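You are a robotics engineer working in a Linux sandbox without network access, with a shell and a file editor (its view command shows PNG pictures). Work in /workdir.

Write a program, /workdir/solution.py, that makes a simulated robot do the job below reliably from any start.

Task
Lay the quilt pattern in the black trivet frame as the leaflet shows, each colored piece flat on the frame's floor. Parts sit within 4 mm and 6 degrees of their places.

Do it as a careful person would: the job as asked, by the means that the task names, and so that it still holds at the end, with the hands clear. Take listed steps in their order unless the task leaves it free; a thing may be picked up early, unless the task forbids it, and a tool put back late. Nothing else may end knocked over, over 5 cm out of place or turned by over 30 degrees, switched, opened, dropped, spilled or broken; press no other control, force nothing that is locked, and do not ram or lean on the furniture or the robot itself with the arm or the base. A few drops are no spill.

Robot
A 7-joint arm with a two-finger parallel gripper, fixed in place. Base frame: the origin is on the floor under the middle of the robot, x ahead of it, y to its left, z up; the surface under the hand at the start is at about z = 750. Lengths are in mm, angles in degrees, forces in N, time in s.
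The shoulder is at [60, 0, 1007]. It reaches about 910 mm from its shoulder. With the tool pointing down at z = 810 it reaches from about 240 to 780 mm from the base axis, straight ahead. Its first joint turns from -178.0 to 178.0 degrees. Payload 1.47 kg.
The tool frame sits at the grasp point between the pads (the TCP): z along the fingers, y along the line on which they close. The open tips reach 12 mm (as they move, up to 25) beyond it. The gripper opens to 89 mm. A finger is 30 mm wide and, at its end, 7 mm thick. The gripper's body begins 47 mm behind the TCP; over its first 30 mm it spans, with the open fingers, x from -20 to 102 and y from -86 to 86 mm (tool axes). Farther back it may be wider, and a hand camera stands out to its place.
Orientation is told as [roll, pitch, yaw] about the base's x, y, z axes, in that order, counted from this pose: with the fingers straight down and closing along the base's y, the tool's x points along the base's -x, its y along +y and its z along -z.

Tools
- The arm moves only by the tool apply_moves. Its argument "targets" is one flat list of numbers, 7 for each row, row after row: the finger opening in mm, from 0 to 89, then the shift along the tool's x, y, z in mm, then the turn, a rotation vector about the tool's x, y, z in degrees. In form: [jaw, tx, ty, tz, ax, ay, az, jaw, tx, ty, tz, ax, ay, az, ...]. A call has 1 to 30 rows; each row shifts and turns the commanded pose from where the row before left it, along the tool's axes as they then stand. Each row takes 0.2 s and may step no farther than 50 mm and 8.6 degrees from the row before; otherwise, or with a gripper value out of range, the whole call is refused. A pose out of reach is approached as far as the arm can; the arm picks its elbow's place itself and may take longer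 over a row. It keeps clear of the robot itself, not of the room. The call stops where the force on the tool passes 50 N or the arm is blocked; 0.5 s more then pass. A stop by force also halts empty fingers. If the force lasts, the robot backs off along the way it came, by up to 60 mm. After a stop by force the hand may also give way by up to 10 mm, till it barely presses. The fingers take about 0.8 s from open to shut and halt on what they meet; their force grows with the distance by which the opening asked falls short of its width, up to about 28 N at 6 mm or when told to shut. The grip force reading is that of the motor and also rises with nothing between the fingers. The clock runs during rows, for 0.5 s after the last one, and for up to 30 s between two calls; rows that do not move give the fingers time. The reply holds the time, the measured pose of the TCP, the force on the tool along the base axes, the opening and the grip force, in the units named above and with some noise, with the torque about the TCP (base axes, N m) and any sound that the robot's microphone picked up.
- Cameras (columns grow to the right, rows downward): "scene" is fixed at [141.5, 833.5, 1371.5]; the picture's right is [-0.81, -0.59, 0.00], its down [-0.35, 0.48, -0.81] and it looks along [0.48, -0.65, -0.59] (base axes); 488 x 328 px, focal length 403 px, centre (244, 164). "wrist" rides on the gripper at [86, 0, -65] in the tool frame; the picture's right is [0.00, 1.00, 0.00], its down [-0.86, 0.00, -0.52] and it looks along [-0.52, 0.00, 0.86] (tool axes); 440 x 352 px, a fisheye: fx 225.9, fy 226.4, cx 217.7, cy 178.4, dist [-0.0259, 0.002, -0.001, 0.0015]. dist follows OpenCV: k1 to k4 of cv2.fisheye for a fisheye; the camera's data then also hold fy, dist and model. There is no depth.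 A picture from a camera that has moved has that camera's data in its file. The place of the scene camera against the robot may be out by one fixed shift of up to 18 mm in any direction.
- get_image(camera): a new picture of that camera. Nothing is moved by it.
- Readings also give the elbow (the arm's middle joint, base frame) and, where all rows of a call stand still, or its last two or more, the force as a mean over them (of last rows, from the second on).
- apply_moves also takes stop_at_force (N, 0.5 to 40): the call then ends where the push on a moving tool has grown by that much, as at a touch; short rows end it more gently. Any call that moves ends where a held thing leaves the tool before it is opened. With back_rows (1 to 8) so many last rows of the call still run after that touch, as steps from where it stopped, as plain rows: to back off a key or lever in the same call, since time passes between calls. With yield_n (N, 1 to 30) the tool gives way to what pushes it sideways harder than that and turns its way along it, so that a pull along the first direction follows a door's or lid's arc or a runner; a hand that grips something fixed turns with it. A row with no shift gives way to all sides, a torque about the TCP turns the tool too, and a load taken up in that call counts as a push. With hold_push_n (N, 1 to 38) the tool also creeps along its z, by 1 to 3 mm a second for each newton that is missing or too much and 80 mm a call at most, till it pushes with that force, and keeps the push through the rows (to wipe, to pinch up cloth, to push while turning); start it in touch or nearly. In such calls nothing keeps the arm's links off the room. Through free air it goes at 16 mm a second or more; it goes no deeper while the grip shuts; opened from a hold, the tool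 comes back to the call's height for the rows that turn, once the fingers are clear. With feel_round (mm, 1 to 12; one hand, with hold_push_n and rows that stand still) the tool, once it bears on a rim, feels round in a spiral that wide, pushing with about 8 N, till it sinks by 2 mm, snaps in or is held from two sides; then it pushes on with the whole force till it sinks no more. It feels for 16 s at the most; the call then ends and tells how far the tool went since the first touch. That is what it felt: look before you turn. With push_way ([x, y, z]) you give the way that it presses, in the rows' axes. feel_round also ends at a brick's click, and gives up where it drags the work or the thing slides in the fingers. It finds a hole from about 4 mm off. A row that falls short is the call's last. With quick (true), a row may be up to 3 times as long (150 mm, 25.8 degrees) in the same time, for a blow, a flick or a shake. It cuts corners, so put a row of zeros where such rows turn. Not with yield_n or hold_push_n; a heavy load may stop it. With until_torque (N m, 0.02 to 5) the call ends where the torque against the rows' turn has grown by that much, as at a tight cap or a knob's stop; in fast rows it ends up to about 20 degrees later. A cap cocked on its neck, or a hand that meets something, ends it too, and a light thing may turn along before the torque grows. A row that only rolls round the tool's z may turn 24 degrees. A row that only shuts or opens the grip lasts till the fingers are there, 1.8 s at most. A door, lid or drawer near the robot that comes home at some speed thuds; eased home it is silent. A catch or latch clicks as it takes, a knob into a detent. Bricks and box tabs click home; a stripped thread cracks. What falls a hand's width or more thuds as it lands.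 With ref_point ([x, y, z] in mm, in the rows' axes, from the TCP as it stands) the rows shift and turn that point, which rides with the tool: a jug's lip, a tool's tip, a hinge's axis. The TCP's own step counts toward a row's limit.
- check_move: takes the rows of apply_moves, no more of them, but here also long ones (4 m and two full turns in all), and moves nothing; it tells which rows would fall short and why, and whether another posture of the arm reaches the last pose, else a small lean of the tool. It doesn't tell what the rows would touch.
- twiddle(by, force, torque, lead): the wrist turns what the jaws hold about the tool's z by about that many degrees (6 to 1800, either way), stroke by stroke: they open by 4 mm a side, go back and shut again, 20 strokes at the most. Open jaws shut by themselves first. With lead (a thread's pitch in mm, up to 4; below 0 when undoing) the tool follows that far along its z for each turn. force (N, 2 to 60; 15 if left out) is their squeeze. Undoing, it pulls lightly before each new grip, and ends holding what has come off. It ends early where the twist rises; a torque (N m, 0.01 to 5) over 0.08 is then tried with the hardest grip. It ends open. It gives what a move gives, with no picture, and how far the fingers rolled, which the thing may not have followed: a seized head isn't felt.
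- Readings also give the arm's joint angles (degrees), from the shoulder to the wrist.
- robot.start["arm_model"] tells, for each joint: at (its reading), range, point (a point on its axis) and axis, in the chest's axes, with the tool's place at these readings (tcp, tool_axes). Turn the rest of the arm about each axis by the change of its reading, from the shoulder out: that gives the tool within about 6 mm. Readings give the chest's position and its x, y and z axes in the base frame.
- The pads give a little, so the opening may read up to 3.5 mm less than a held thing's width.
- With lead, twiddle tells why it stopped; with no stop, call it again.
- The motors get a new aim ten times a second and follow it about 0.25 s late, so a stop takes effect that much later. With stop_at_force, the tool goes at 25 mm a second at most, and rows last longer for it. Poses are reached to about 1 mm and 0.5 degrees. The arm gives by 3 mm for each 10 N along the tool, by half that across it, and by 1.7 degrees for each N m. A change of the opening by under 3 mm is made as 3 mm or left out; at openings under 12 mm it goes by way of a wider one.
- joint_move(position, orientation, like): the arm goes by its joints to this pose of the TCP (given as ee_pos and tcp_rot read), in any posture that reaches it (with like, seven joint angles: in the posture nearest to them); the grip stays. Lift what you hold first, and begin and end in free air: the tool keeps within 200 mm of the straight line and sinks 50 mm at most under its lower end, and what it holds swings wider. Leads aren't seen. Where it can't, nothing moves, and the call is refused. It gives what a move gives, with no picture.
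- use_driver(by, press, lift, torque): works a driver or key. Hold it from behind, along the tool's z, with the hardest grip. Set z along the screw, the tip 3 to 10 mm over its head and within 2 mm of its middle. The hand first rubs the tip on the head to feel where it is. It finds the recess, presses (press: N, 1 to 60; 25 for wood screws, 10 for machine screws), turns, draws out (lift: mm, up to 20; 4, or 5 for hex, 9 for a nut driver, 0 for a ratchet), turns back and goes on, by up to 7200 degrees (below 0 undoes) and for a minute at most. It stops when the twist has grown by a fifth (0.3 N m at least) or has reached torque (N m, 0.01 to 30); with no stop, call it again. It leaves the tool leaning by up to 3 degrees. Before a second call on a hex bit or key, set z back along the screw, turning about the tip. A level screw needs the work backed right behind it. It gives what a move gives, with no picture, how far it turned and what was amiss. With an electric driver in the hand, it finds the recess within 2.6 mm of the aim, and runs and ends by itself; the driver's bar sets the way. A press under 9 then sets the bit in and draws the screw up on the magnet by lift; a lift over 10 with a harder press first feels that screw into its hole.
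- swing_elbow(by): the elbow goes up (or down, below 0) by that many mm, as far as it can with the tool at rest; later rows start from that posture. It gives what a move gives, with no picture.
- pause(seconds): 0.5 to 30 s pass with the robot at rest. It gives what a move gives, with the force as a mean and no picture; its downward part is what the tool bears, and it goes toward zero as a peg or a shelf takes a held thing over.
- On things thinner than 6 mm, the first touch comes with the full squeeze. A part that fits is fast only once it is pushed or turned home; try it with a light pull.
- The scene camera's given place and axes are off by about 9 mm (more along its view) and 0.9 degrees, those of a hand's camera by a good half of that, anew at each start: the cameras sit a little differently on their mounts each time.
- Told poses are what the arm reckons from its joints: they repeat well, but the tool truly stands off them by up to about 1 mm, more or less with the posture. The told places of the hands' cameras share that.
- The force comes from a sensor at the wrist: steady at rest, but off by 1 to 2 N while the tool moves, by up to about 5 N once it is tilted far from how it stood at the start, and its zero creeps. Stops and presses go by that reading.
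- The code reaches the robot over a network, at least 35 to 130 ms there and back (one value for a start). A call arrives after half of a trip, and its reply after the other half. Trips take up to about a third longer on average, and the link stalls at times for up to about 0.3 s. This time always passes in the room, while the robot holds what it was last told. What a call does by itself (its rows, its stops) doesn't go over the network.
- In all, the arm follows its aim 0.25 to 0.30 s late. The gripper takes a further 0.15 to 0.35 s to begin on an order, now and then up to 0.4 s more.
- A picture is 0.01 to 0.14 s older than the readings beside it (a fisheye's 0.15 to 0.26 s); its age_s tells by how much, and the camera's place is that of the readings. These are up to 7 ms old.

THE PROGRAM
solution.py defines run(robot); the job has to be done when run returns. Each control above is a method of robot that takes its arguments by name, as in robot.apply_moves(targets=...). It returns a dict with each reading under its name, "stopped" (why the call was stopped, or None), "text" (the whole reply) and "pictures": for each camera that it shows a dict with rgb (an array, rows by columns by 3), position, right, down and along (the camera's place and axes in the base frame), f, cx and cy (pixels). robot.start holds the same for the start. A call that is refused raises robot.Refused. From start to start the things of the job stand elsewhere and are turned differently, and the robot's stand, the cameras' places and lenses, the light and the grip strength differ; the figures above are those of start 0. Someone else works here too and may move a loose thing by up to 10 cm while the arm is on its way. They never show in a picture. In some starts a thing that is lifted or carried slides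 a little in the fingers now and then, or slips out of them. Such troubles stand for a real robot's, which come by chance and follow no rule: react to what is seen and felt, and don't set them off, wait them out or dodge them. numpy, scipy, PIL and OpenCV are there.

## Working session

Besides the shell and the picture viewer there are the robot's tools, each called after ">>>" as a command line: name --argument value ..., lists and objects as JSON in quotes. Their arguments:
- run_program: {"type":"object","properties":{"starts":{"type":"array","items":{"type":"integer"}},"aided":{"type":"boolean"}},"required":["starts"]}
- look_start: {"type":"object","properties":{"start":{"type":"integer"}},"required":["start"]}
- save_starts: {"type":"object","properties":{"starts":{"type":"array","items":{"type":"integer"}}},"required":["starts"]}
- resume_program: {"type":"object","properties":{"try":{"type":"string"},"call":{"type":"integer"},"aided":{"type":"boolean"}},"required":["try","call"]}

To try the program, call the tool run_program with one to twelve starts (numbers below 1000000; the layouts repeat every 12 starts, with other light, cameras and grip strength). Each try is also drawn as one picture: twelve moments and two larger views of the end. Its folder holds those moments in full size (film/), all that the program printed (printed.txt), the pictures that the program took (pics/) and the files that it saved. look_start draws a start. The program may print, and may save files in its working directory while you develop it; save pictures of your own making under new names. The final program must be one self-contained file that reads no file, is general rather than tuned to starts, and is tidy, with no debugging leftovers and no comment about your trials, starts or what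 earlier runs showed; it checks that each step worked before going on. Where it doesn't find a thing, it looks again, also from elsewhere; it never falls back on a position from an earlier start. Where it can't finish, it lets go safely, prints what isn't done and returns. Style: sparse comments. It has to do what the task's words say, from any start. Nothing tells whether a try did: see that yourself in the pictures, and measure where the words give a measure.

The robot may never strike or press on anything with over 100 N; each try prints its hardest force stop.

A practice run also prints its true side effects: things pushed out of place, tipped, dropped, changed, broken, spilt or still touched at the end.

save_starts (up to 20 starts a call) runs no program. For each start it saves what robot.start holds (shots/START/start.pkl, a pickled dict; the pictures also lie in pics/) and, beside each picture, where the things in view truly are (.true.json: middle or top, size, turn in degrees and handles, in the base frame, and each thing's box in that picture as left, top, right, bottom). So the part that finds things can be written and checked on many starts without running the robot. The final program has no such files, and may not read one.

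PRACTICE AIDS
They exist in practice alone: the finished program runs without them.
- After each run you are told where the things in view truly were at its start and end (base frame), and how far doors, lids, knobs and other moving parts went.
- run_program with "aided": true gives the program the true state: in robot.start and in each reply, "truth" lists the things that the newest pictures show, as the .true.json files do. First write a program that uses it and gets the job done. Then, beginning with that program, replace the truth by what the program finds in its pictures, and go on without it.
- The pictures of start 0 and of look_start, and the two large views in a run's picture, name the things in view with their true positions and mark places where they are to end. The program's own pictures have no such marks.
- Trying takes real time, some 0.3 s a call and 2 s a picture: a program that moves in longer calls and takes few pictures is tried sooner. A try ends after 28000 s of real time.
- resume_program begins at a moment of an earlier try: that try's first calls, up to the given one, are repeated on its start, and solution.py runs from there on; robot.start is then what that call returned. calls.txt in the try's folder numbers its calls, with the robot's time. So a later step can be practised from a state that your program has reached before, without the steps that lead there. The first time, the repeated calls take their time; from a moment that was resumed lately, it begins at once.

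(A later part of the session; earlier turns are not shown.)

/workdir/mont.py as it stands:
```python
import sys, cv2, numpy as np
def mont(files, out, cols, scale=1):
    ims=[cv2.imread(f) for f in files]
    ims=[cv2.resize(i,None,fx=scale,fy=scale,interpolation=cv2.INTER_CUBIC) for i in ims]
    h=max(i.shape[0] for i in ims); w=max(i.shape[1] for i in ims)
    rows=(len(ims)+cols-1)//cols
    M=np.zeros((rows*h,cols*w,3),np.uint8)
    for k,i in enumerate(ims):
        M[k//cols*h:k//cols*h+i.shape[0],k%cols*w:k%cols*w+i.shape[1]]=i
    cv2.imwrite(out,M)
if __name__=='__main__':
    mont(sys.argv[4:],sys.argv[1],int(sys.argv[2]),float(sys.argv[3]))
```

View /workdir/v/sc.png

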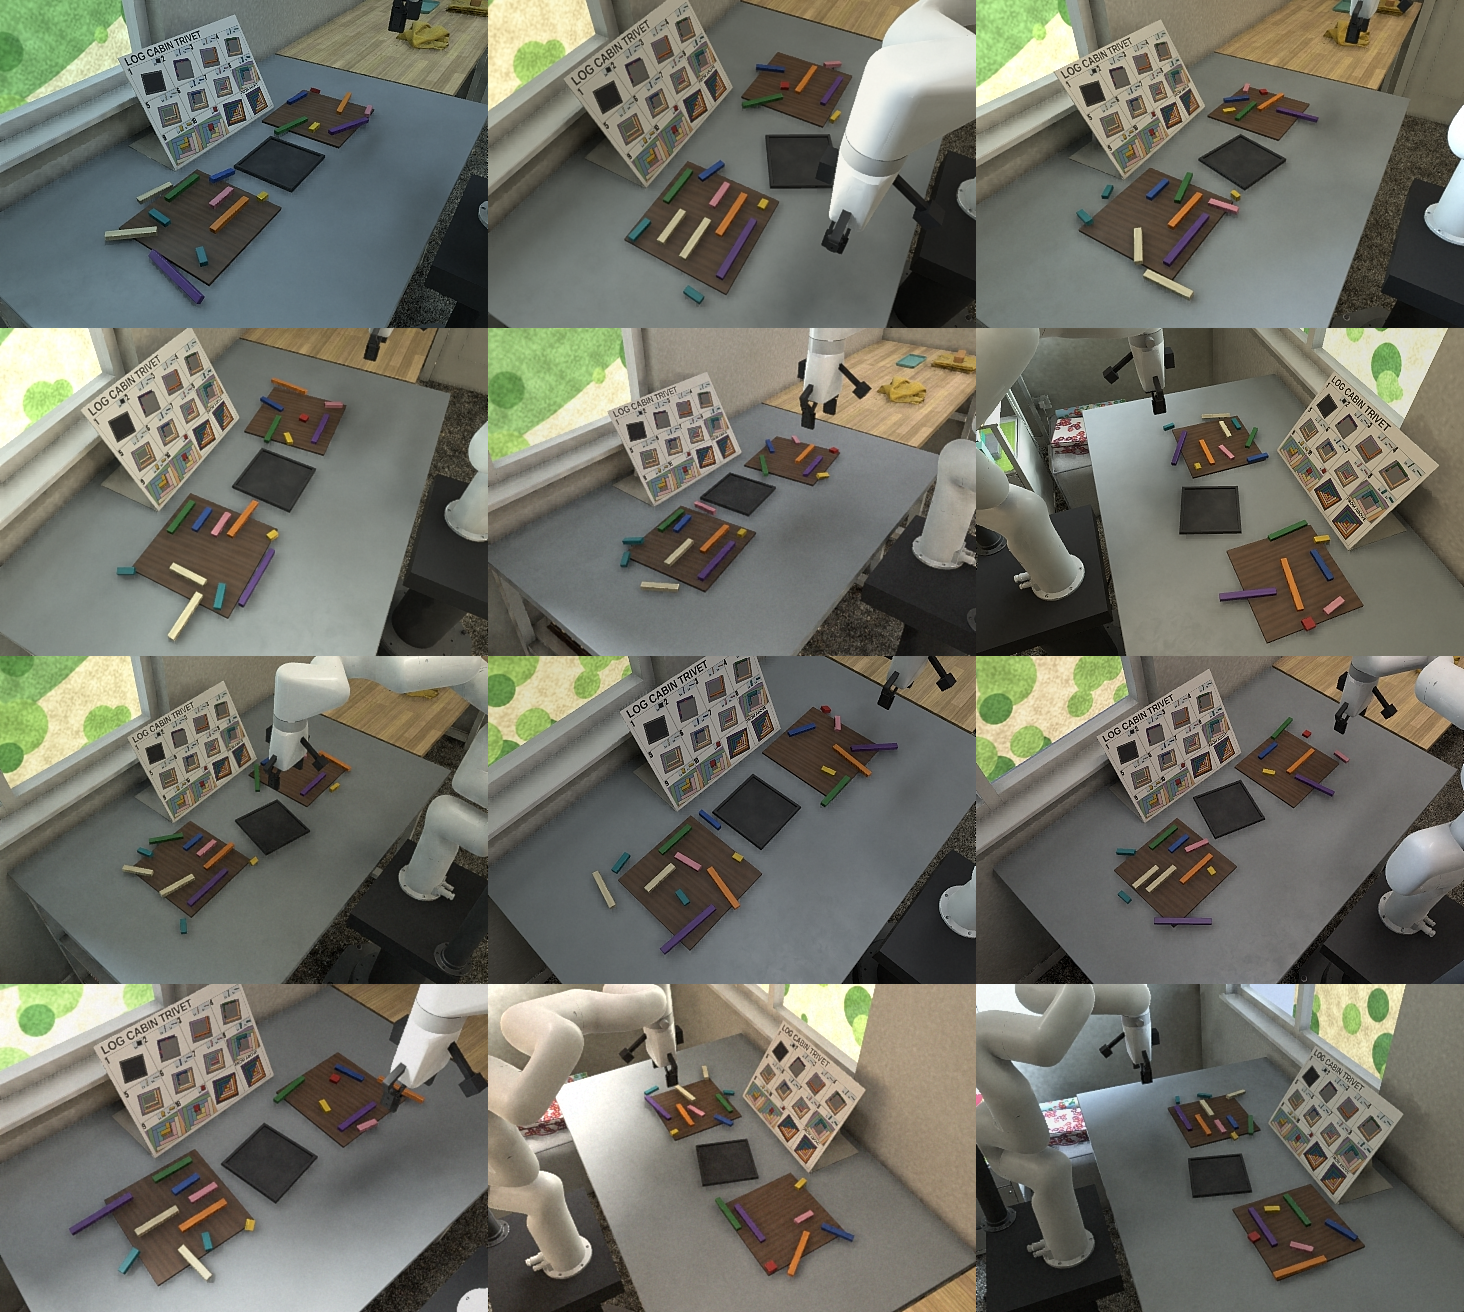

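View /workdir/v/wr.png

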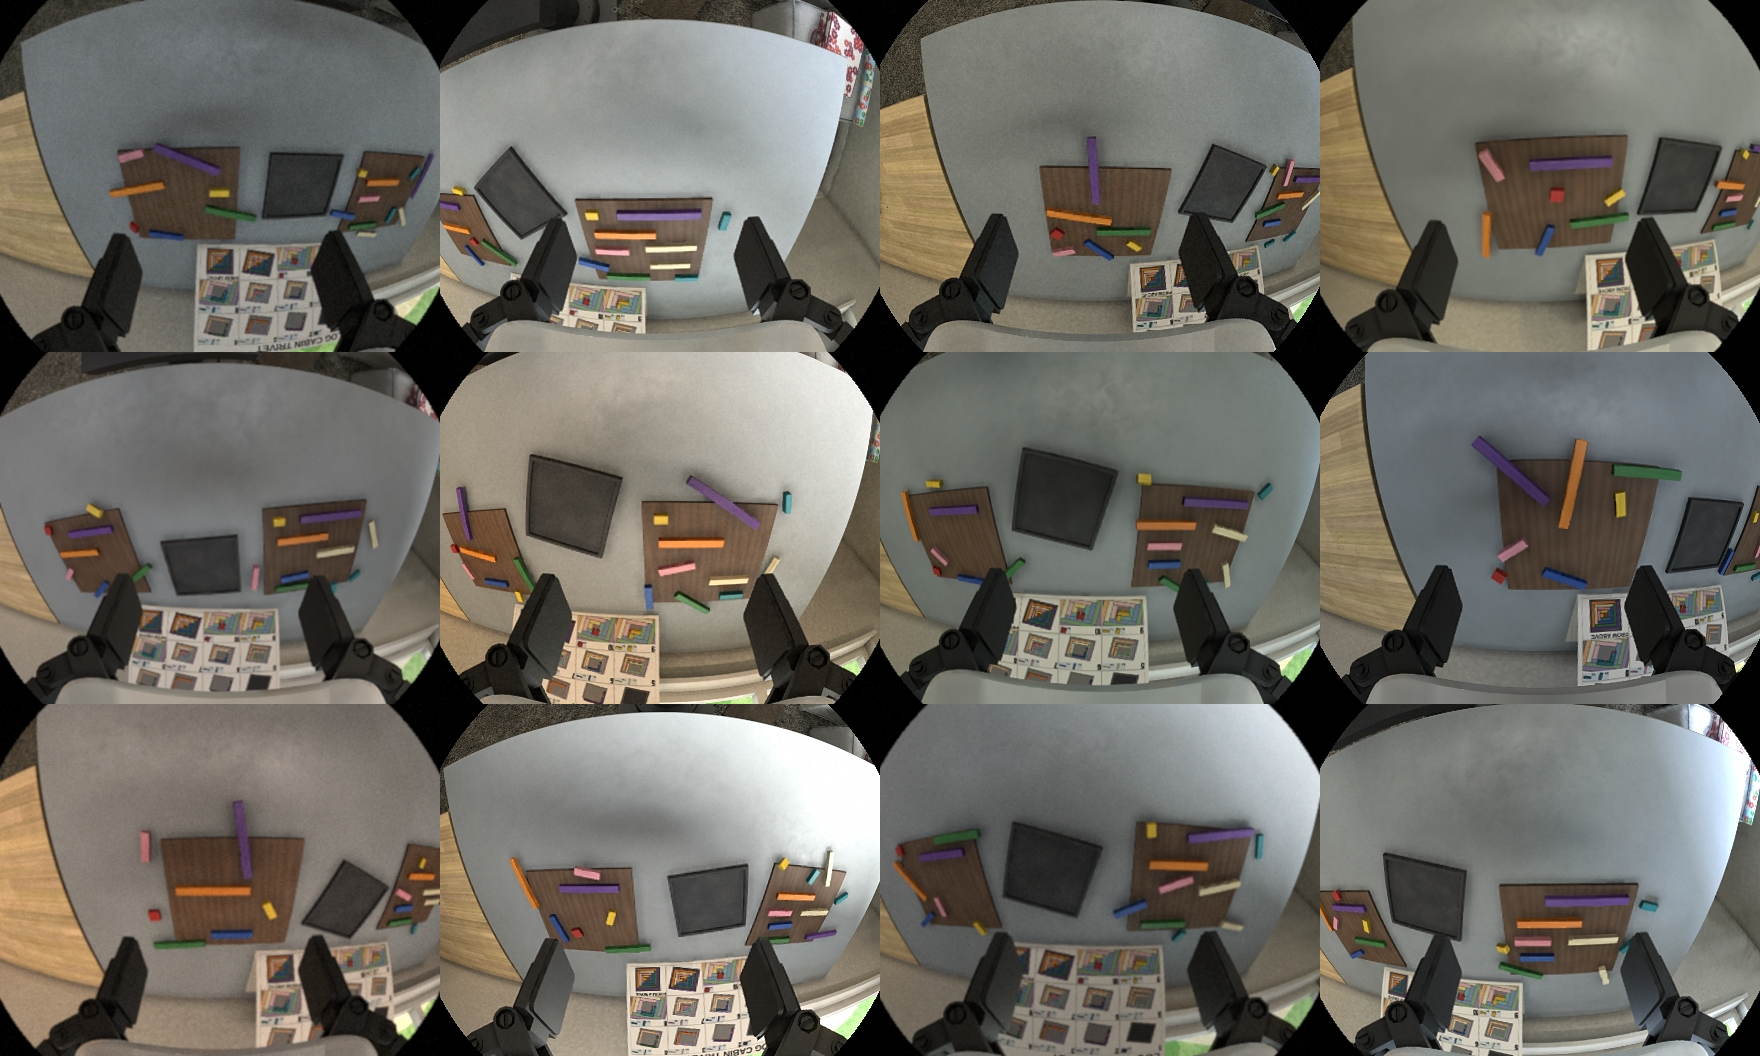

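View /workdir/v/s0.png

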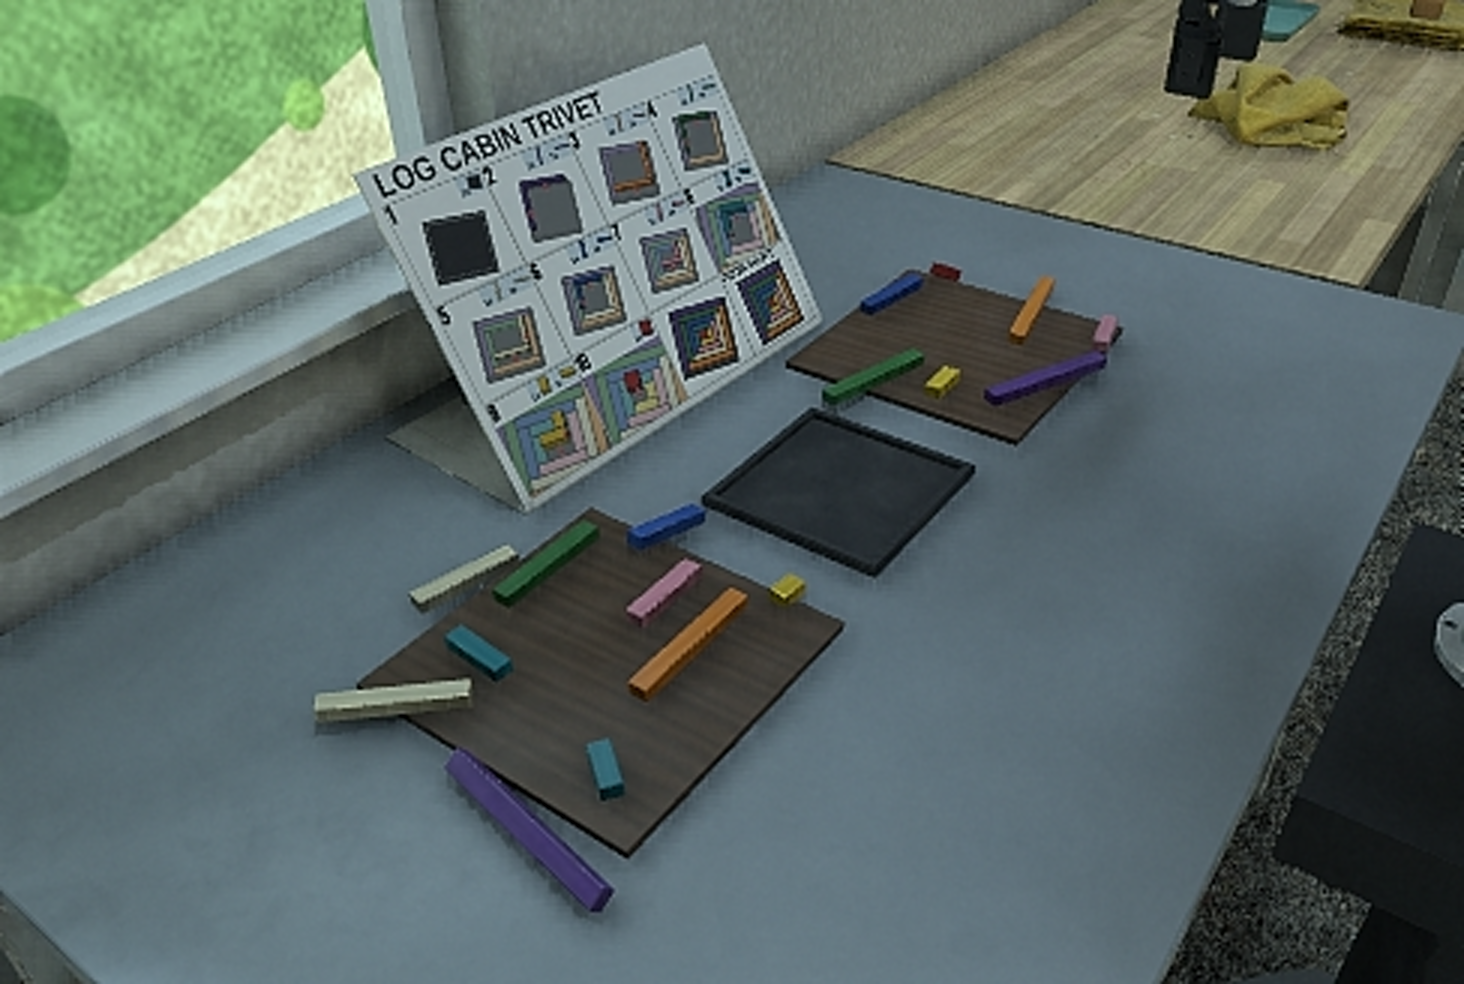

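View /workdir/v/w0.png

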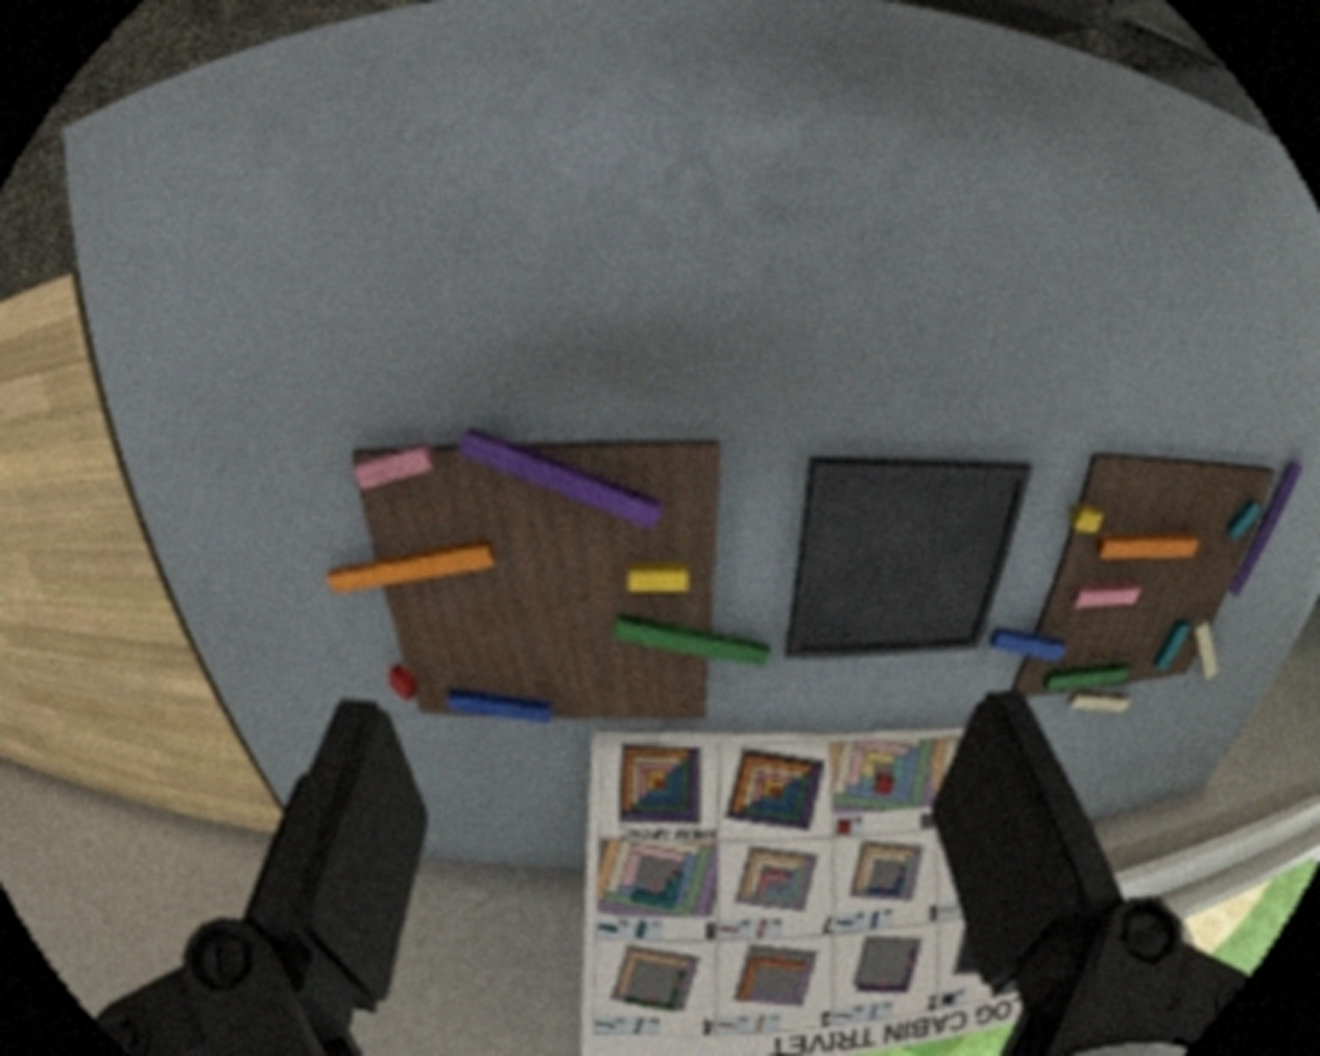

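```bash
cd /workdir; python3 - <<'E'
import json,pickle
for s in range(12):
    T={}
    for c in ['scene','wrist']:
        for t in json.load(open(f'shots/{s}/pics/000_{c}.true.json'))['things']:
            T[(t['name'],tuple(t['size']),tuple(t['centre']))]=t
    d=pickle.load(open(f'shots/{s}/start.pkl','rb'))
    print('start',s,d['ee_pos'],d['tcp_rot'],d['joint angles'],d['chest position'], 'wf',d['pictures']['wrist']['f'])
    for k,t in sorted(T.items(),key=lambda kv:kv[0][1]):
        print('   ',t['name'][:12],t['size'],t['centre'],t['yaw'],t['tilt'],t['foot_top_z'],{a:b for a,b in t.items() if a not in('name','size','centre','yaw','tilt','foot_top_z','box')} or '')
E
```

```text
start 0 [384.1, -73.7, 1095.6] [0.0, 0.0, -0.1] [-88.8, -51.4, 45.0, 119.3, 34.1, 100.1, 130.1] [-0.1, 0.1, 1007.1] wf 225.9
    short inlay  [24.0, 16.0, 13.0] [526.0, 257.0, 764.0] 84.0 0 [758.0, 771.0] 
    square inlay [24.0, 24.0, 13.0] [683.0, -289.0, 763.0] 66.0 32 [749.0, 776.0] 
    long inlay l [40.0, 16.0, 13.0] [573.0, -75.0, 764.0] -90.0 0 [758.0, 771.0] 
    short inlay  [40.0, 16.0, 13.0] [525.0, 467.0, 764.0] 143.0 0 [758.0, 771.0] 
    long inlay l [56.0, 16.0, 13.0] [670.0, 438.0, 764.0] -5.0 0 [758.0, 771.0] 
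    short inlay  [56.0, 16.0, 13.0] [483.0, -250.0, 764.0] 103.0 0 [758.0, 771.0] 
    long inlay l [72.0, 16.0, 13.0] [601.0, 311.0, 764.0] -90.0 0 [758.0, 771.0] 
    short inlay  [72.0, 16.0, 13.0] [652.0, 245.0, 763.0] 82.0 10 [750.0, 776.0] 
    long inlay l [88.0, 16.0, 13.0] [704.0, -207.0, 764.0] 81.0 0 [758.0, 771.0] 
    short inlay  [88.0, 16.0, 13.0] [746.0, 379.0, 756.0] -103.0 0 [750.0, 763.0] 
    long inlay l [104.0, 16.0, 13.0] [684.0, 504.0, 764.0] -137.0 0 [758.0, 771.0] 
    short inlay  [104.0, 16.0, 13.0] [699.0, 335.0, 764.0] -90.0 0 [758.0, 771.0] 
    long inlay l [120.0, 16.0, 13.0] [632.0, -49.0, 764.0] 74.0 0 [758.0, 771.0] 
    short inlay  [120.0, 16.0, 13.0] [552.0, 343.0, 764.0] -90.0 0 [758.0, 771.0] 
    long inlay l [136.0, 16.0, 13.0] [565.0, -257.0, 764.0] -79.0 0 [758.0, 771.0] 
    trivet frame [170.0, 170.0, 12.0] [571.0, 110.0, 756.0] -90.0 0 [750.0, 762.0] 
start 1 [328.5, 390.8, 1004.8] [0.0, 0.0, 0.0] [55.1, -0.4, 0.4, 111.1, 0.0, 69.3, -124.4] [-0.1, 0.1, 1007.2] wf 225.9
    short inlay  [24.0, 16.0, 13.0] [504.0, 274.0, 764.0] -90.0 0 [758.0, 771.0] 
    square inlay [24.0, 24.0, 13.0] [632.0, -130.0, 764.0] -157.0 0 [758.0, 771.0] 
    long inlay l [40.0, 16.0, 13.0] [461.0, -85.0, 758.0] 81.0 90 [750.0, 766.0] 
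    short inlay  [40.0, 16.0, 13.0] [531.0, 523.0, 756.0] 175.0 0 [750.0, 763.0] 
    long inlay l [56.0, 16.0, 13.0] [706.0, 461.0, 764.0] 86.0 0 [758.0, 771.0] 
    short inlay  [56.0, 16.0, 13.0] [548.0, -303.0, 761.0] -133.0 11 [750.0, 773.0] 
    long inlay l [72.0, 16.0, 13.0] [602.0, 299.0, 764.0] -90.0 0 [758.0, 771.0] 
    short inlay  [72.0, 16.0, 13.0] [655.0, 247.0, 764.0] -107.0 0 [758.0, 771.0] 
    long inlay l [88.0, 16.0, 13.0] [705.0, -185.0, 764.0] -161.0 0 [758.0, 771.0] 
    short inlay  [88.0, 16.0, 13.0] [650.0, 421.0, 764.0] -90.0 0 [758.0, 771.0] 
    long inlay l [104.0, 16.0, 13.0] [590.0, 420.0, 764.0] -89.0 0 [758.0, 771.0] 
    short inlay  [104.0, 16.0, 13.0] [700.0, 323.0, 764.0] -90.0 0 [758.0, 771.0] 
    long inlay l [120.0, 16.0, 13.0] [660.0, -40.0, 764.0] -132.0 0 [758.0, 771.0] 
    short inlay  [120.0, 16.0, 13.0] [553.0, 330.0, 764.0] -90.0 0 [758.0, 771.0] 
    long inlay l [136.0, 16.0, 13.0] [589.0, -189.0, 764.0] -90.0 0 [758.0, 771.0] 
    trivet frame [170.0, 170.0, 12.0] [481.0, 102.0, 756.0] -150.0 0 [750.0, 762.0] 
start 2 [411.1, -229.5, 1050.2] [0.0, 0.0, 0.0] [-39.8, -11.7, 6.0, 115.6, 1.2, 76.0, 145.7] [0.1, 0.0, 1006.9] wf 225.9
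    short inlay  [24.0, 16.0, 13.0] [530.0, 187.0, 758.0] 159.0 90 [750.0, 766.0] 
    square inlay [24.0, 24.0, 13.0] [690.0, -321.0, 764.0] 45.0 0 [758.0, 771.0] 
    long inlay l [40.0, 16.0, 13.0] [731.0, -145.0, 764.0] -132.0 0 [758.0, 771.0] 
    short inlay  [40.0, 16.0, 13.0] [806.0, 332.0, 756.0] 113.0 0 [750.0, 763.0] 
    long inlay l [56.0, 16.0, 13.0] [786.0, 424.0, 762.0] 162.0 13 [750.0, 775.0] 
    short inlay  [56.0, 16.0, 13.0] [754.0, -313.0, 764.0] -73.0 0 [758.0, 771.0] 
    long inlay l [72.0, 16.0, 13.0] [534.0, 239.0, 764.0] -174.0 0 [758.0, 771.0] 
    short inlay  [72.0, 16.0, 13.0] [700.0, 269.0, 764.0] -90.0 0 [758.0, 771.0] 
    long inlay l [88.0, 16.0, 13.0] [747.0, -227.0, 764.0] 44.0 0 [758.0, 771.0] 
    short inlay  [88.0, 16.0, 13.0] [630.0, 427.0, 764.0] -49.0 0 [758.0, 771.0] 
    long inlay l [104.0, 16.0, 13.0] [526.0, 467.0, 756.0] -177.0 0 [750.0, 763.0] 
    short inlay  [104.0, 16.0, 13.0] [650.0, 231.0, 764.0] -73.0 0 [758.0, 771.0] 
    long inlay l [120.0, 16.0, 13.0] [684.0, -173.0, 764.0] -92.0 0 [758.0, 771.0] 
    short inlay  [120.0, 16.0, 13.0] [602.0, 293.0, 764.0] -90.0 0 [758.0, 771.0] 
    long inlay l [136.0, 16.0, 13.0] [639.0, -269.0, 764.0] -101.0 0 [758.0, 771.0] 
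    trivet frame [170.0, 170.0, 12.0] [582.0, 50.0, 756.0] 75.0 0 [750.0, 762.0] 
start 3 [422.9, -187.4, 1024.3] [0.0, 0.1, 0.0] [-44.1, -13.9, 15.2, 121.5, 3.7, 72.1, 149.5] [0.0, -0.2, 1006.9] wf 225.9
    short inlay  [24.0, 16.0, 13.0] [478.0, 283.0, 764.0] 67.0 0 [758.0, 771.0] 
    square inlay [24.0, 24.0, 13.0] [572.0, -155.0, 764.0] 176.0 0 [758.0, 771.0] 
    long inlay l [40.0, 16.0, 13.0] [579.0, -48.0, 764.0] 130.0 0 [758.0, 771.0] 
    short inlay  [40.0, 16.0, 13.0] [728.0, 516.0, 761.0] 23.0 20 [750.0, 772.0] 
    long inlay l [56.0, 16.0, 13.0] [512.0, 474.0, 764.0] 108.0 0 [758.0, 771.0] 
    short inlay  [56.0, 16.0, 13.0] [514.0, -262.0, 764.0] 27.0 0 [758.0, 771.0] 
    long inlay l [72.0, 16.0, 13.0] [601.0, 311.0, 764.0] -90.0 0 [758.0, 771.0] 
    short inlay  [72.0, 16.0, 13.0] [650.0, 319.0, 764.0] -90.0 0 [758.0, 771.0] 
    long inlay l [88.0, 16.0, 13.0] [690.0, -175.0, 764.0] -16.0 0 [758.0, 771.0] 
    short inlay  [88.0, 16.0, 13.0] [599.0, 462.0, 764.0] -1.0 0 [758.0, 771.0] 
    long inlay l [104.0, 16.0, 13.0] [554.0, 541.0, 761.0] -92.0 5 [750.0, 772.0] 
    short inlay  [104.0, 16.0, 13.0] [699.0, 335.0, 764.0] -90.0 0 [758.0, 771.0] 
    long inlay l [120.0, 16.0, 13.0] [637.0, -67.0, 764.0] -84.0 0 [758.0, 771.0] 
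    short inlay  [120.0, 16.0, 13.0] [562.0, 271.0, 764.0] 86.0 0 [758.0, 771.0] 
    long inlay l [136.0, 16.0, 13.0] [682.0, -296.0, 761.0] 170.0 12 [750.0, 772.0] 
    trivet frame [170.0, 170.0, 12.0] [552.0, 106.0, 756.0] -92.0 0 [750.0, 762.0] 
start 4 [361.3, 150.2, 1092.7] [0.0, 0.0, 0.0] [64.2, -31.8, -27.3, 121.6, -14.0, 87.3, -138.8] [-0.1, 0.0, 1006.9] wf 225.9
    short inlay  [24.0, 16.0, 13.0] [489.0, 271.0, 764.0] -82.0 0 [758.0, 771.0] 
    square inlay [24.0, 24.0, 13.0] [517.0, -296.0, 764.0] -12.0 0 [758.0, 771.0] 
    long inlay l [40.0, 16.0, 13.0] [465.0, -125.0, 762.0] 66.0 21 [749.0, 774.0] 
    short inlay  [40.0, 16.0, 13.0] [655.0, 528.0, 761.0] -57.0 15 [750.0, 773.0] 
    long inlay l [56.0, 16.0, 13.0] [693.0, 469.0, 763.0] 24.0 14 [750.0, 776.0] 
    short inlay  [56.0, 16.0, 13.0] [663.0, -280.0, 764.0] -41.0 0 [758.0, 771.0] 
    long inlay l [72.0, 16.0, 13.0] [648.0, 238.0, 758.0] -178.0 90 [750.0, 766.0] 
    short inlay  [72.0, 16.0, 13.0] [642.0, 338.0, 764.0] -77.0 0 [758.0, 771.0] 
    long inlay l [88.0, 16.0, 13.0] [711.0, -184.0, 764.0] -44.0 0 [758.0, 771.0] 
    short inlay  [88.0, 16.0, 13.0] [523.0, 538.0, 756.0] 33.0 0 [750.0, 763.0] 
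    long inlay l [104.0, 16.0, 13.0] [565.0, 429.0, 764.0] -82.0 0 [758.0, 771.0] 
    short inlay  [104.0, 16.0, 13.0] [676.0, 346.0, 764.0] -82.0 0 [758.0, 771.0] 
    long inlay l [120.0, 16.0, 13.0] [650.0, -59.0, 764.0] 132.0 0 [758.0, 771.0] 
    short inlay  [120.0, 16.0, 13.0] [529.0, 333.0, 764.0] -82.0 0 [758.0, 771.0] 
    long inlay l [136.0, 16.0, 13.0] [583.0, -213.0, 764.0] -82.0 0 [758.0, 771.0] 
    trivet frame [170.0, 170.0, 12.0] [622.0, 114.0, 756.0] -83.0 0 [750.0, 762.0] 
start 5 [399.9, 233.0, 1042.2] [0.0, 0.0, 0.1] [48.9, -13.3, -12.9, 118.2, -3.1, 74.9, -143.0] [-0.2, 0.1, 1007.0] wf 225.9
    short inlay  [24.0, 16.0, 13.0] [503.0, 237.0, 764.0] -90.0 0 [758.0, 771.0] 
    square inlay [24.0, 24.0, 13.0] [584.0, -325.0, 764.0] 2.0 0 [758.0, 771.0] 
    long inlay l [40.0, 16.0, 13.0] [730.0, -137.0, 764.0] -10.0 0 [758.0, 771.0] 
    short inlay  [40.0, 16.0, 13.0] [470.0, 473.0, 758.0] -168.0 90 [750.0, 766.0] 
    long inlay l [56.0, 16.0, 13.0] [699.0, 399.0, 764.0] -90.0 0 [758.0, 771.0] 
    short inlay  [56.0, 16.0, 13.0] [660.0, -308.0, 764.0] -165.0 0 [758.0, 771.0] 
    long inlay l [72.0, 16.0, 13.0] [612.0, 269.0, 764.0] 104.0 0 [758.0, 771.0] 
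    short inlay  [72.0, 16.0, 13.0] [699.0, 212.0, 764.0] 1.0 0 [758.0, 771.0] 
    long inlay l [88.0, 16.0, 13.0] [690.0, -204.0, 764.0] -90.0 0 [758.0, 771.0] 
    short inlay  [88.0, 16.0, 13.0] [650.0, 383.0, 764.0] -90.0 0 [758.0, 771.0] 
    long inlay l [104.0, 16.0, 13.0] [648.0, 477.0, 759.0] -15.0 39 [749.0, 769.0] 
    short inlay  [104.0, 16.0, 13.0] [721.0, 312.0, 764.0] 50.0 0 [758.0, 771.0] 
    long inlay l [120.0, 16.0, 13.0] [658.0, -80.0, 764.0] -174.0 0 [758.0, 771.0] 
    short inlay  [120.0, 16.0, 13.0] [552.0, 293.0, 764.0] -90.0 0 [758.0, 771.0] 
    long inlay l [136.0, 16.0, 13.0] [594.0, -224.0, 764.0] -100.0 0 [758.0, 771.0] 
    trivet frame [170.0, 170.0, 12.0] [487.0, 68.0, 756.0] 71.0 0 [750.0, 762.0] 
start 6 [430.9, 175.4, 1059.7] [0.0, 0.0, 0.0] [83.8, -22.1, -48.8, 115.1, -16.7, 80.3, -139.9] [0.1, -0.0, 1006.9] wf 225.9
    short inlay  [24.0, 16.0, 13.0] [467.0, 256.0, 759.0] -94.0 38 [749.0, 769.0] 
    square inlay [24.0, 24.0, 13.0] [696.0, -264.0, 764.0] -13.0 0 [758.0, 771.0] 
    long inlay l [40.0, 16.0, 13.0] [455.0, -168.0, 758.0] 82.0 90 [750.0, 766.0] 
    short inlay  [40.0, 16.0, 13.0] [472.0, 537.0, 756.0] 139.0 0 [750.0, 763.0] 
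    long inlay l [56.0, 16.0, 13.0] [732.0, 438.0, 763.0] 6.0 14 [750.0, 777.0] 
    short inlay  [56.0, 16.0, 13.0] [643.0, -225.0, 764.0] 37.0 0 [758.0, 771.0] 
    long inlay l [72.0, 16.0, 13.0] [601.0, 311.0, 764.0] -90.0 0 [758.0, 771.0] 
    short inlay  [72.0, 16.0, 13.0] [650.0, 319.0, 764.0] -90.0 0 [758.0, 771.0] 
    long inlay l [88.0, 16.0, 13.0] [714.0, -146.0, 764.0] -96.0 0 [758.0, 771.0] 
    short inlay  [88.0, 16.0, 13.0] [696.0, 497.0, 764.0] -153.0 0 [758.0, 771.0] 
    long inlay l [104.0, 16.0, 13.0] [572.0, 461.0, 764.0] 76.0 0 [758.0, 771.0] 
    short inlay  [104.0, 16.0, 13.0] [723.0, 361.0, 764.0] -127.0 0 [758.0, 771.0] 
    long inlay l [120.0, 16.0, 13.0] [686.0, -34.0, 764.0] -49.0 9 [750.0, 779.0] 
    short inlay  [120.0, 16.0, 13.0] [553.0, 308.0, 764.0] -89.0 0 [758.0, 771.0] 
    long inlay l [136.0, 16.0, 13.0] [529.0, -284.0, 764.0] -6.0 0 [758.0, 771.0] 
    trivet frame [170.0, 170.0, 12.0] [512.0, 107.0, 756.0] -16.0 0 [750.0, 762.0] 
start 7 [484.1, -224.6, 1002.6] [0.1, 0.0, -0.1] [-23.0, 0.8, -5.0, 110.1, 0.1, 69.2, 152.0] [0.2, 0.1, 1007.1] wf 225.9
    short inlay  [24.0, 16.0, 13.0] [547.0, 267.0, 764.0] -171.0 0 [758.0, 771.0] 
    square inlay [24.0, 24.0, 13.0] [688.0, -301.0, 761.0] -119.0 18 [750.0, 772.0] 
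    long inlay l [40.0, 16.0, 13.0] [538.0, -103.0, 764.0] -168.0 0 [758.0, 771.0] 
    short inlay  [40.0, 16.0, 13.0] [574.0, 431.0, 764.0] 170.0 0 [758.0, 771.0] 
    long inlay l [56.0, 16.0, 13.0] [756.0, 470.0, 756.0] 103.0 0 [750.0, 763.0] 
    short inlay  [56.0, 16.0, 13.0] [623.0, -271.0, 764.0] 126.0 0 [758.0, 771.0] 
    long inlay l [72.0, 16.0, 13.0] [630.0, 358.0, 764.0] -170.0 0 [758.0, 771.0] 
    short inlay  [72.0, 16.0, 13.0] [677.0, 232.0, 758.0] 180.0 90 [750.0, 766.0] 
    long inlay l [88.0, 16.0, 13.0] [689.0, -179.0, 764.0] 66.0 0 [758.0, 771.0] 
    short inlay  [88.0, 16.0, 13.0] [650.0, 433.0, 764.0] -90.0 0 [758.0, 771.0] 
    long inlay l [104.0, 16.0, 13.0] [731.0, 543.0, 756.0] -15.0 0 [750.0, 763.0] 
    short inlay  [104.0, 16.0, 13.0] [699.0, 335.0, 764.0] -90.0 0 [758.0, 771.0] 
    long inlay l [120.0, 16.0, 13.0] [484.0, -63.0, 764.0] 91.0 0 [758.0, 771.0] 
    short inlay  [120.0, 16.0, 13.0] [520.0, 349.0, 764.0] 167.0 0 [758.0, 771.0] 
    long inlay l [136.0, 16.0, 13.0] [512.0, -180.0, 764.0] 172.0 0 [758.0, 771.0] 
    trivet frame [170.0, 170.0, 12.0] [607.0, 124.0, 756.0] -179.0 0 [750.0, 762.0] 
start 8 [454.1, -219.5, 1043.4] [0.0, 0.0, -0.1] [-31.3, -5.5, 2.0, 110.5, 0.2, 75.0, 150.8] [-0.1, 0.0, 1006.9] wf 225.9
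    short inlay  [24.0, 16.0, 13.0] [515.0, 270.0, 764.0] -13.0 0 [758.0, 771.0] 
    square inlay [24.0, 24.0, 13.0] [651.0, -355.0, 756.0] 4.0 0 [750.0, 763.0] 
    long inlay l [40.0, 16.0, 13.0] [631.0, -121.0, 764.0] -152.0 0 [758.0, 771.0] 
    short inlay  [40.0, 16.0, 13.0] [638.0, 488.0, 756.0] 2.0 0 [750.0, 763.0] 
    long inlay l [56.0, 16.0, 13.0] [744.0, 393.0, 761.0] -146.0 11 [750.0, 773.0] 
    short inlay  [56.0, 16.0, 13.0] [499.0, -348.0, 756.0] 173.0 0 [750.0, 763.0] 
    long inlay l [72.0, 16.0, 13.0] [605.0, 239.0, 764.0] -109.0 0 [758.0, 771.0] 
    short inlay  [72.0, 16.0, 13.0] [650.0, 269.0, 764.0] -90.0 0 [758.0, 771.0] 
    long inlay l [88.0, 16.0, 13.0] [696.0, -194.0, 764.0] -90.0 0 [758.0, 771.0] 
    short inlay  [88.0, 16.0, 13.0] [637.0, 409.0, 764.0] 89.0 0 [758.0, 771.0] 
    long inlay l [104.0, 16.0, 13.0] [601.0, 383.0, 764.0] -90.0 0 [758.0, 771.0] 
    short inlay  [104.0, 16.0, 13.0] [699.0, 285.0, 764.0] -90.0 0 [758.0, 771.0] 
    long inlay l [120.0, 16.0, 13.0] [729.0, -311.0, 764.0] -83.0 0 [758.0, 771.0] 
    short inlay  [120.0, 16.0, 13.0] [552.0, 293.0, 764.0] -90.0 0 [758.0, 771.0] 
    long inlay l [136.0, 16.0, 13.0] [584.0, -232.0, 764.0] -90.0 0 [758.0, 771.0] 
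    trivet frame [170.0, 170.0, 12.0] [634.0, 70.0, 756.0] 158.0 0 [750.0, 762.0] 
start 9 [411.6, -31.8, 1096.0] [0.0, -0.1, -0.2] [72.9, -48.3, -48.2, 116.4, -34.4, 98.6, -149.4] [-0.1, -0.1, 1006.8] wf 225.9
    short inlay  [24.0, 16.0, 13.0] [517.0, 235.0, 763.0] -53.0 38 [749.0, 777.0] 
    square inlay [24.0, 24.0, 13.0] [708.0, -238.0, 764.0] -164.0 0 [758.0, 771.0] 
    long inlay l [40.0, 16.0, 13.0] [655.0, -142.0, 764.0] -19.0 0 [758.0, 771.0] 
    short inlay  [40.0, 16.0, 13.0] [545.0, 332.0, 764.0] -25.0 0 [758.0, 771.0] 
    long inlay l [56.0, 16.0, 13.0] [617.0, 483.0, 761.0] 109.0 10 [750.0, 772.0] 
    short inlay  [56.0, 16.0, 13.0] [539.0, -178.0, 764.0] -103.0 0 [758.0, 771.0] 
    long inlay l [72.0, 16.0, 13.0] [648.0, 266.0, 764.0] -94.0 0 [758.0, 771.0] 
    short inlay  [72.0, 16.0, 13.0] [693.0, 283.0, 764.0] 91.0 0 [758.0, 771.0] 
    long inlay l [88.0, 16.0, 13.0] [699.0, -286.0, 764.0] 12.0 0 [758.0, 771.0] 
    short inlay  [88.0, 16.0, 13.0] [524.0, 380.0, 764.0] 6.0 9 [750.0, 777.0] 
    long inlay l [104.0, 16.0, 13.0] [655.0, 387.0, 764.0] -94.0 0 [758.0, 771.0] 
    short inlay  [104.0, 16.0, 13.0] [747.0, 283.0, 764.0] -94.0 0 [758.0, 771.0] 
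    long inlay l [120.0, 16.0, 13.0] [761.0, -114.0, 764.0] 97.0 0 [758.0, 771.0] 
    short inlay  [120.0, 16.0, 13.0] [601.0, 300.0, 764.0] -94.0 0 [758.0, 771.0] 
    long inlay l [136.0, 16.0, 13.0] [567.0, -349.0, 762.0] -166.0 13 [750.0, 773.0] 
    trivet frame [170.0, 170.0, 12.0] [622.0, 83.0, 756.0] -170.0 0 [750.0, 762.0] 
start 10 [453.0, 193.3, 1070.6] [0.1, -0.1, 0.1] [51.9, -8.9, -23.6, 108.8, -3.6, 79.3, -150.9] [0.1, -0.0, 1007.0] wf 225.9
    short inlay  [24.0, 16.0, 13.0] [486.0, 280.0, 764.0] 6.0 0 [758.0, 771.0] 
    square inlay [24.0, 24.0, 13.0] [503.0, -290.0, 764.0] -85.0 0 [758.0, 771.0] 
    long inlay l [40.0, 16.0, 13.0] [723.0, -101.0, 764.0] 20.0 0 [758.0, 771.0] 
    short inlay  [40.0, 16.0, 13.0] [744.0, 385.0, 761.0] -20.0 13 [750.0, 772.0] 
    long inlay l [56.0, 16.0, 13.0] [505.0, 536.0, 756.0] -165.0 0 [750.0, 763.0] 
    short inlay  [56.0, 16.0, 13.0] [662.0, -205.0, 764.0] 4.0 0 [758.0, 771.0] 
    long inlay l [72.0, 16.0, 13.0] [594.0, 343.0, 764.0] 112.0 0 [758.0, 771.0] 
    short inlay  [72.0, 16.0, 13.0] [655.0, 256.0, 764.0] 117.0 0 [758.0, 771.0] 
    long inlay l [88.0, 16.0, 13.0] [713.0, -287.0, 764.0] -56.0 0 [758.0, 771.0] 
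    short inlay  [88.0, 16.0, 13.0] [723.0, 535.0, 761.0] -110.0 6 [750.0, 772.0] 
    long inlay l [104.0, 16.0, 13.0] [602.0, 451.0, 764.0] 102.0 0 [758.0, 771.0] 
    short inlay  [104.0, 16.0, 13.0] [699.0, 335.0, 764.0] -90.0 0 [758.0, 771.0] 
    long inlay l [120.0, 16.0, 13.0] [486.0, -93.0, 764.0] -88.0 0 [758.0, 771.0] 
    short inlay  [120.0, 16.0, 13.0] [552.0, 343.0, 764.0] -90.0 0 [758.0, 771.0] 
    long inlay l [136.0, 16.0, 13.0] [587.0, -290.0, 764.0] -142.0 0 [758.0, 771.0] 
    trivet frame [170.0, 170.0, 12.0] [578.0, 91.0, 756.0] -108.0 0 [750.0, 762.0] 
start 11 [364.3, 321.0, 1017.1] [0.0, 0.0, 0.0] [44.2, -6.8, 2.2, 116.1, 0.3, 70.7, -133.7] [-0.1, 0.0, 1007.0] wf 225.9
    short inlay  [24.0, 16.0, 13.0] [625.0, 248.0, 762.0] -72.0 28 [749.0, 774.0] 
    square inlay [24.0, 24.0, 13.0] [496.0, -166.0, 764.0] -78.0 0 [758.0, 771.0] 
    long inlay l [40.0, 16.0, 13.0] [583.0, -97.0, 764.0] 160.0 0 [758.0, 771.0] 
    short inlay  [40.0, 16.0, 13.0] [526.0, 541.0, 756.0] 75.0 0 [750.0, 763.0] 
    long inlay l [56.0, 16.0, 13.0] [627.0, 524.0, 761.0] -49.0 11 [750.0, 772.0] 
    short inlay  [56.0, 16.0, 13.0] [590.0, -240.0, 764.0] -41.0 0 [758.0, 771.0] 
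    long inlay l [72.0, 16.0, 13.0] [601.0, 311.0, 764.0] -90.0 0 [758.0, 771.0] 
    short inlay  [72.0, 16.0, 13.0] [650.0, 319.0, 764.0] -90.0 0 [758.0, 771.0] 
    long inlay l [88.0, 16.0, 13.0] [713.0, -229.0, 764.0] 115.0 0 [758.0, 771.0] 
    short inlay  [88.0, 16.0, 13.0] [737.0, 485.0, 763.0] -159.0 9 [750.0, 776.0] 
    long inlay l [104.0, 16.0, 13.0] [601.0, 433.0, 764.0] -90.0 0 [758.0, 771.0] 
    short inlay  [104.0, 16.0, 13.0] [701.0, 282.0, 764.0] 65.0 0 [758.0, 771.0] 
    long inlay l [120.0, 16.0, 13.0] [644.0, -123.0, 764.0] -89.0 0 [758.0, 771.0] 
    short inlay  [120.0, 16.0, 13.0] [552.0, 343.0, 764.0] -90.0 0 [758.0, 771.0] 
    long inlay l [136.0, 16.0, 13.0] [557.0, -290.0, 764.0] -1.0 0 [758.0, 771.0] 
    trivet frame [170.0, 170.0, 12.0] [508.0, 98.0, 756.0] 75.0 0 [750.0, 762.0] 
```

>>> look_start --start 1

```text
clock: 0.0
ee_pos: [328.5, 390.8, 1004.8]
tcp_rot: [0.0, 0.0, 0.0]
contact_force: [0.0, 0.0, 0.0]
moment: [0.0, 0.0, 0.0]
gripper_width: 88.8
grip_force: 0.1
joint angles: [55.1, -0.4, 0.4, 111.1, 0.0, 69.3, -124.4]
elbow: [88.0, 42.2, 1300.1]
chest position: [-0.1, 0.1, 1007.2]
chest axes: [[1.0, 0.0, 0.0], [0.0, 1.0, 0.0], [0.0, 0.0, 1.0]]
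pictures: runs/002_start1/pics/000_scene.png, runs/002_start1/pics/000_wrist.png
```

```bash
cd /workdir; ls -R runs; python3 mont.py v/a.png 2 2 runs/002_start1/pics/000_scene.png runs/002_start1/pics/000_wrist.png
```

```text
runs:
002_start1

runs/002_start1:
pics

runs/002_start1/pics:
000_scene.json
000_scene.png
000_wrist.json
000_wrist.png
```

View /workdir/v/a.png

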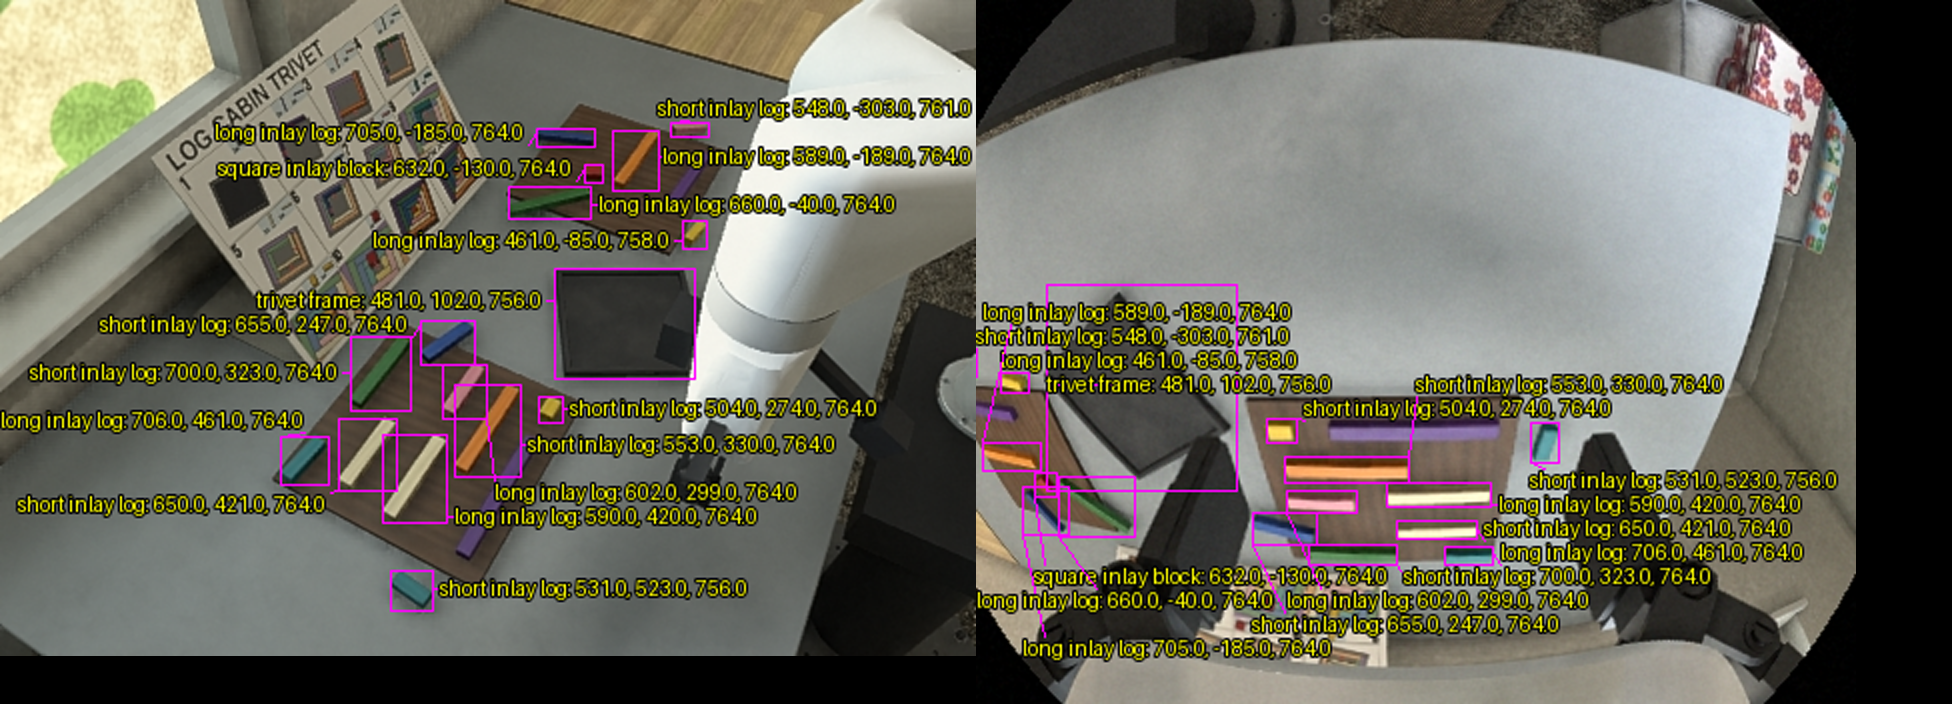

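```bash
cd /workdir; python3 - <<'E'
import json,numpy as np
c=json.load(open('shots/0/pics/000_scene.json'))
def ray(u,v): 
    return np.array(c['along'])+np.array(c['right'])*(u-c['cx'])/c['f']+np.array(c['down'])*(v-c['cy'])/c['f']
P=np.array(c['position'])
for u,v in [(175.5,170),(273.5,108),(129,146)]:
    r=ray(u,v); print(P+r*(750-P[2])/r[2])
for (u,v),y in [((119,57),275),((235,15),-75)]:
    r=ray(u,v); print(P+r*(y-P[1])/r[1])
E
```

```text
[768.27569356 272.50253231 750.        ]
[ 745.5398289  -154.01624786  750.        ]
[949.99423868 268.35485111 750.        ]
[ 909.76602297  275.         1017.89043437]
[ 836.18067737  -75.         1044.89193078]
```

```bash
cd /workdir; cat > lib0.py <<'E'
import numpy as np, pickle
from scipy.spatial.transform import Rotation as Rot
R0=np.diag([-1.,1.,-1.])
def rot_of(rpy): return Rot.from_euler('xyz',rpy,degrees=True).as_matrix()@R0
class Arm:
    def __init__(s,robot):
        s.r=robot; s.last=robot.start; s.p=np.array(robot.start['ee_pos'],float); s.R=rot_of(robot.start['tcp_rot']); s.jaw=89
    def rows(s,p,R,jaw,step=45,turn=8):
        rv=Rot.from_matrix(s.R.T@R).as_rotvec(degrees=True)
        n=int(max(1,np.ceil(np.linalg.norm(p-s.p)/step),np.ceil(np.linalg.norm(rv)/turn)))
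        out=[];Rk=s.R.copy();dR=Rot.from_rotvec(rv/n,degrees=True).as_matrix()
        for k in range(n):
            out.append([jaw,*(Rk.T@(p-s.p)/n),*(rv/n)]);Rk=Rk@dR
        return out
    def go(s,p,R,jaw=None,step=45,**kw):
        p=np.array(p,float)
        if jaw is not None: s.jaw=jaw
        rows=s.rows(p,R,s.jaw,step)
        for i in range(0,len(rows),30):
            s.last=s.r.apply_moves(targets=[float(x) for r in rows[i:i+30] for x in r],**kw)
        s.p=p;s.R=R
        if s.last['stopped']:
            s.p=np.array(s.last['ee_pos']);s.R=rot_of(s.last['tcp_rot'])
        return s.last
E
cat lib0.py > solution.py; cat >> solution.py <<'E'
def run(robot):
    a=Arm(robot)
    n=np.array([-0.87,0,0.5]); up=np.array([0.5,0,0.87])
    k=0
    R=rot_of([0,-30,0])
    for dv,dy,d in [(0,0,260),(70,130,150),(70,0,150),(70,-130,150),(-20,-130,150),(-20,0,150),(-20,130,150),(-80,130,150),(-80,0,150),(-80,-130,150),(-80,-160,135)]:
        c=np.array([830,60+dy,885])+up*dv+n*d
        p=c-R@np.array([86,0,-65])
        r=a.go(p,R)
        print(p,r['text'], list(r.get('pictures',{}).keys()))
        r=robot.get_image(camera='wrist')
    print(r.keys())
E
```

```text
(no output)
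```

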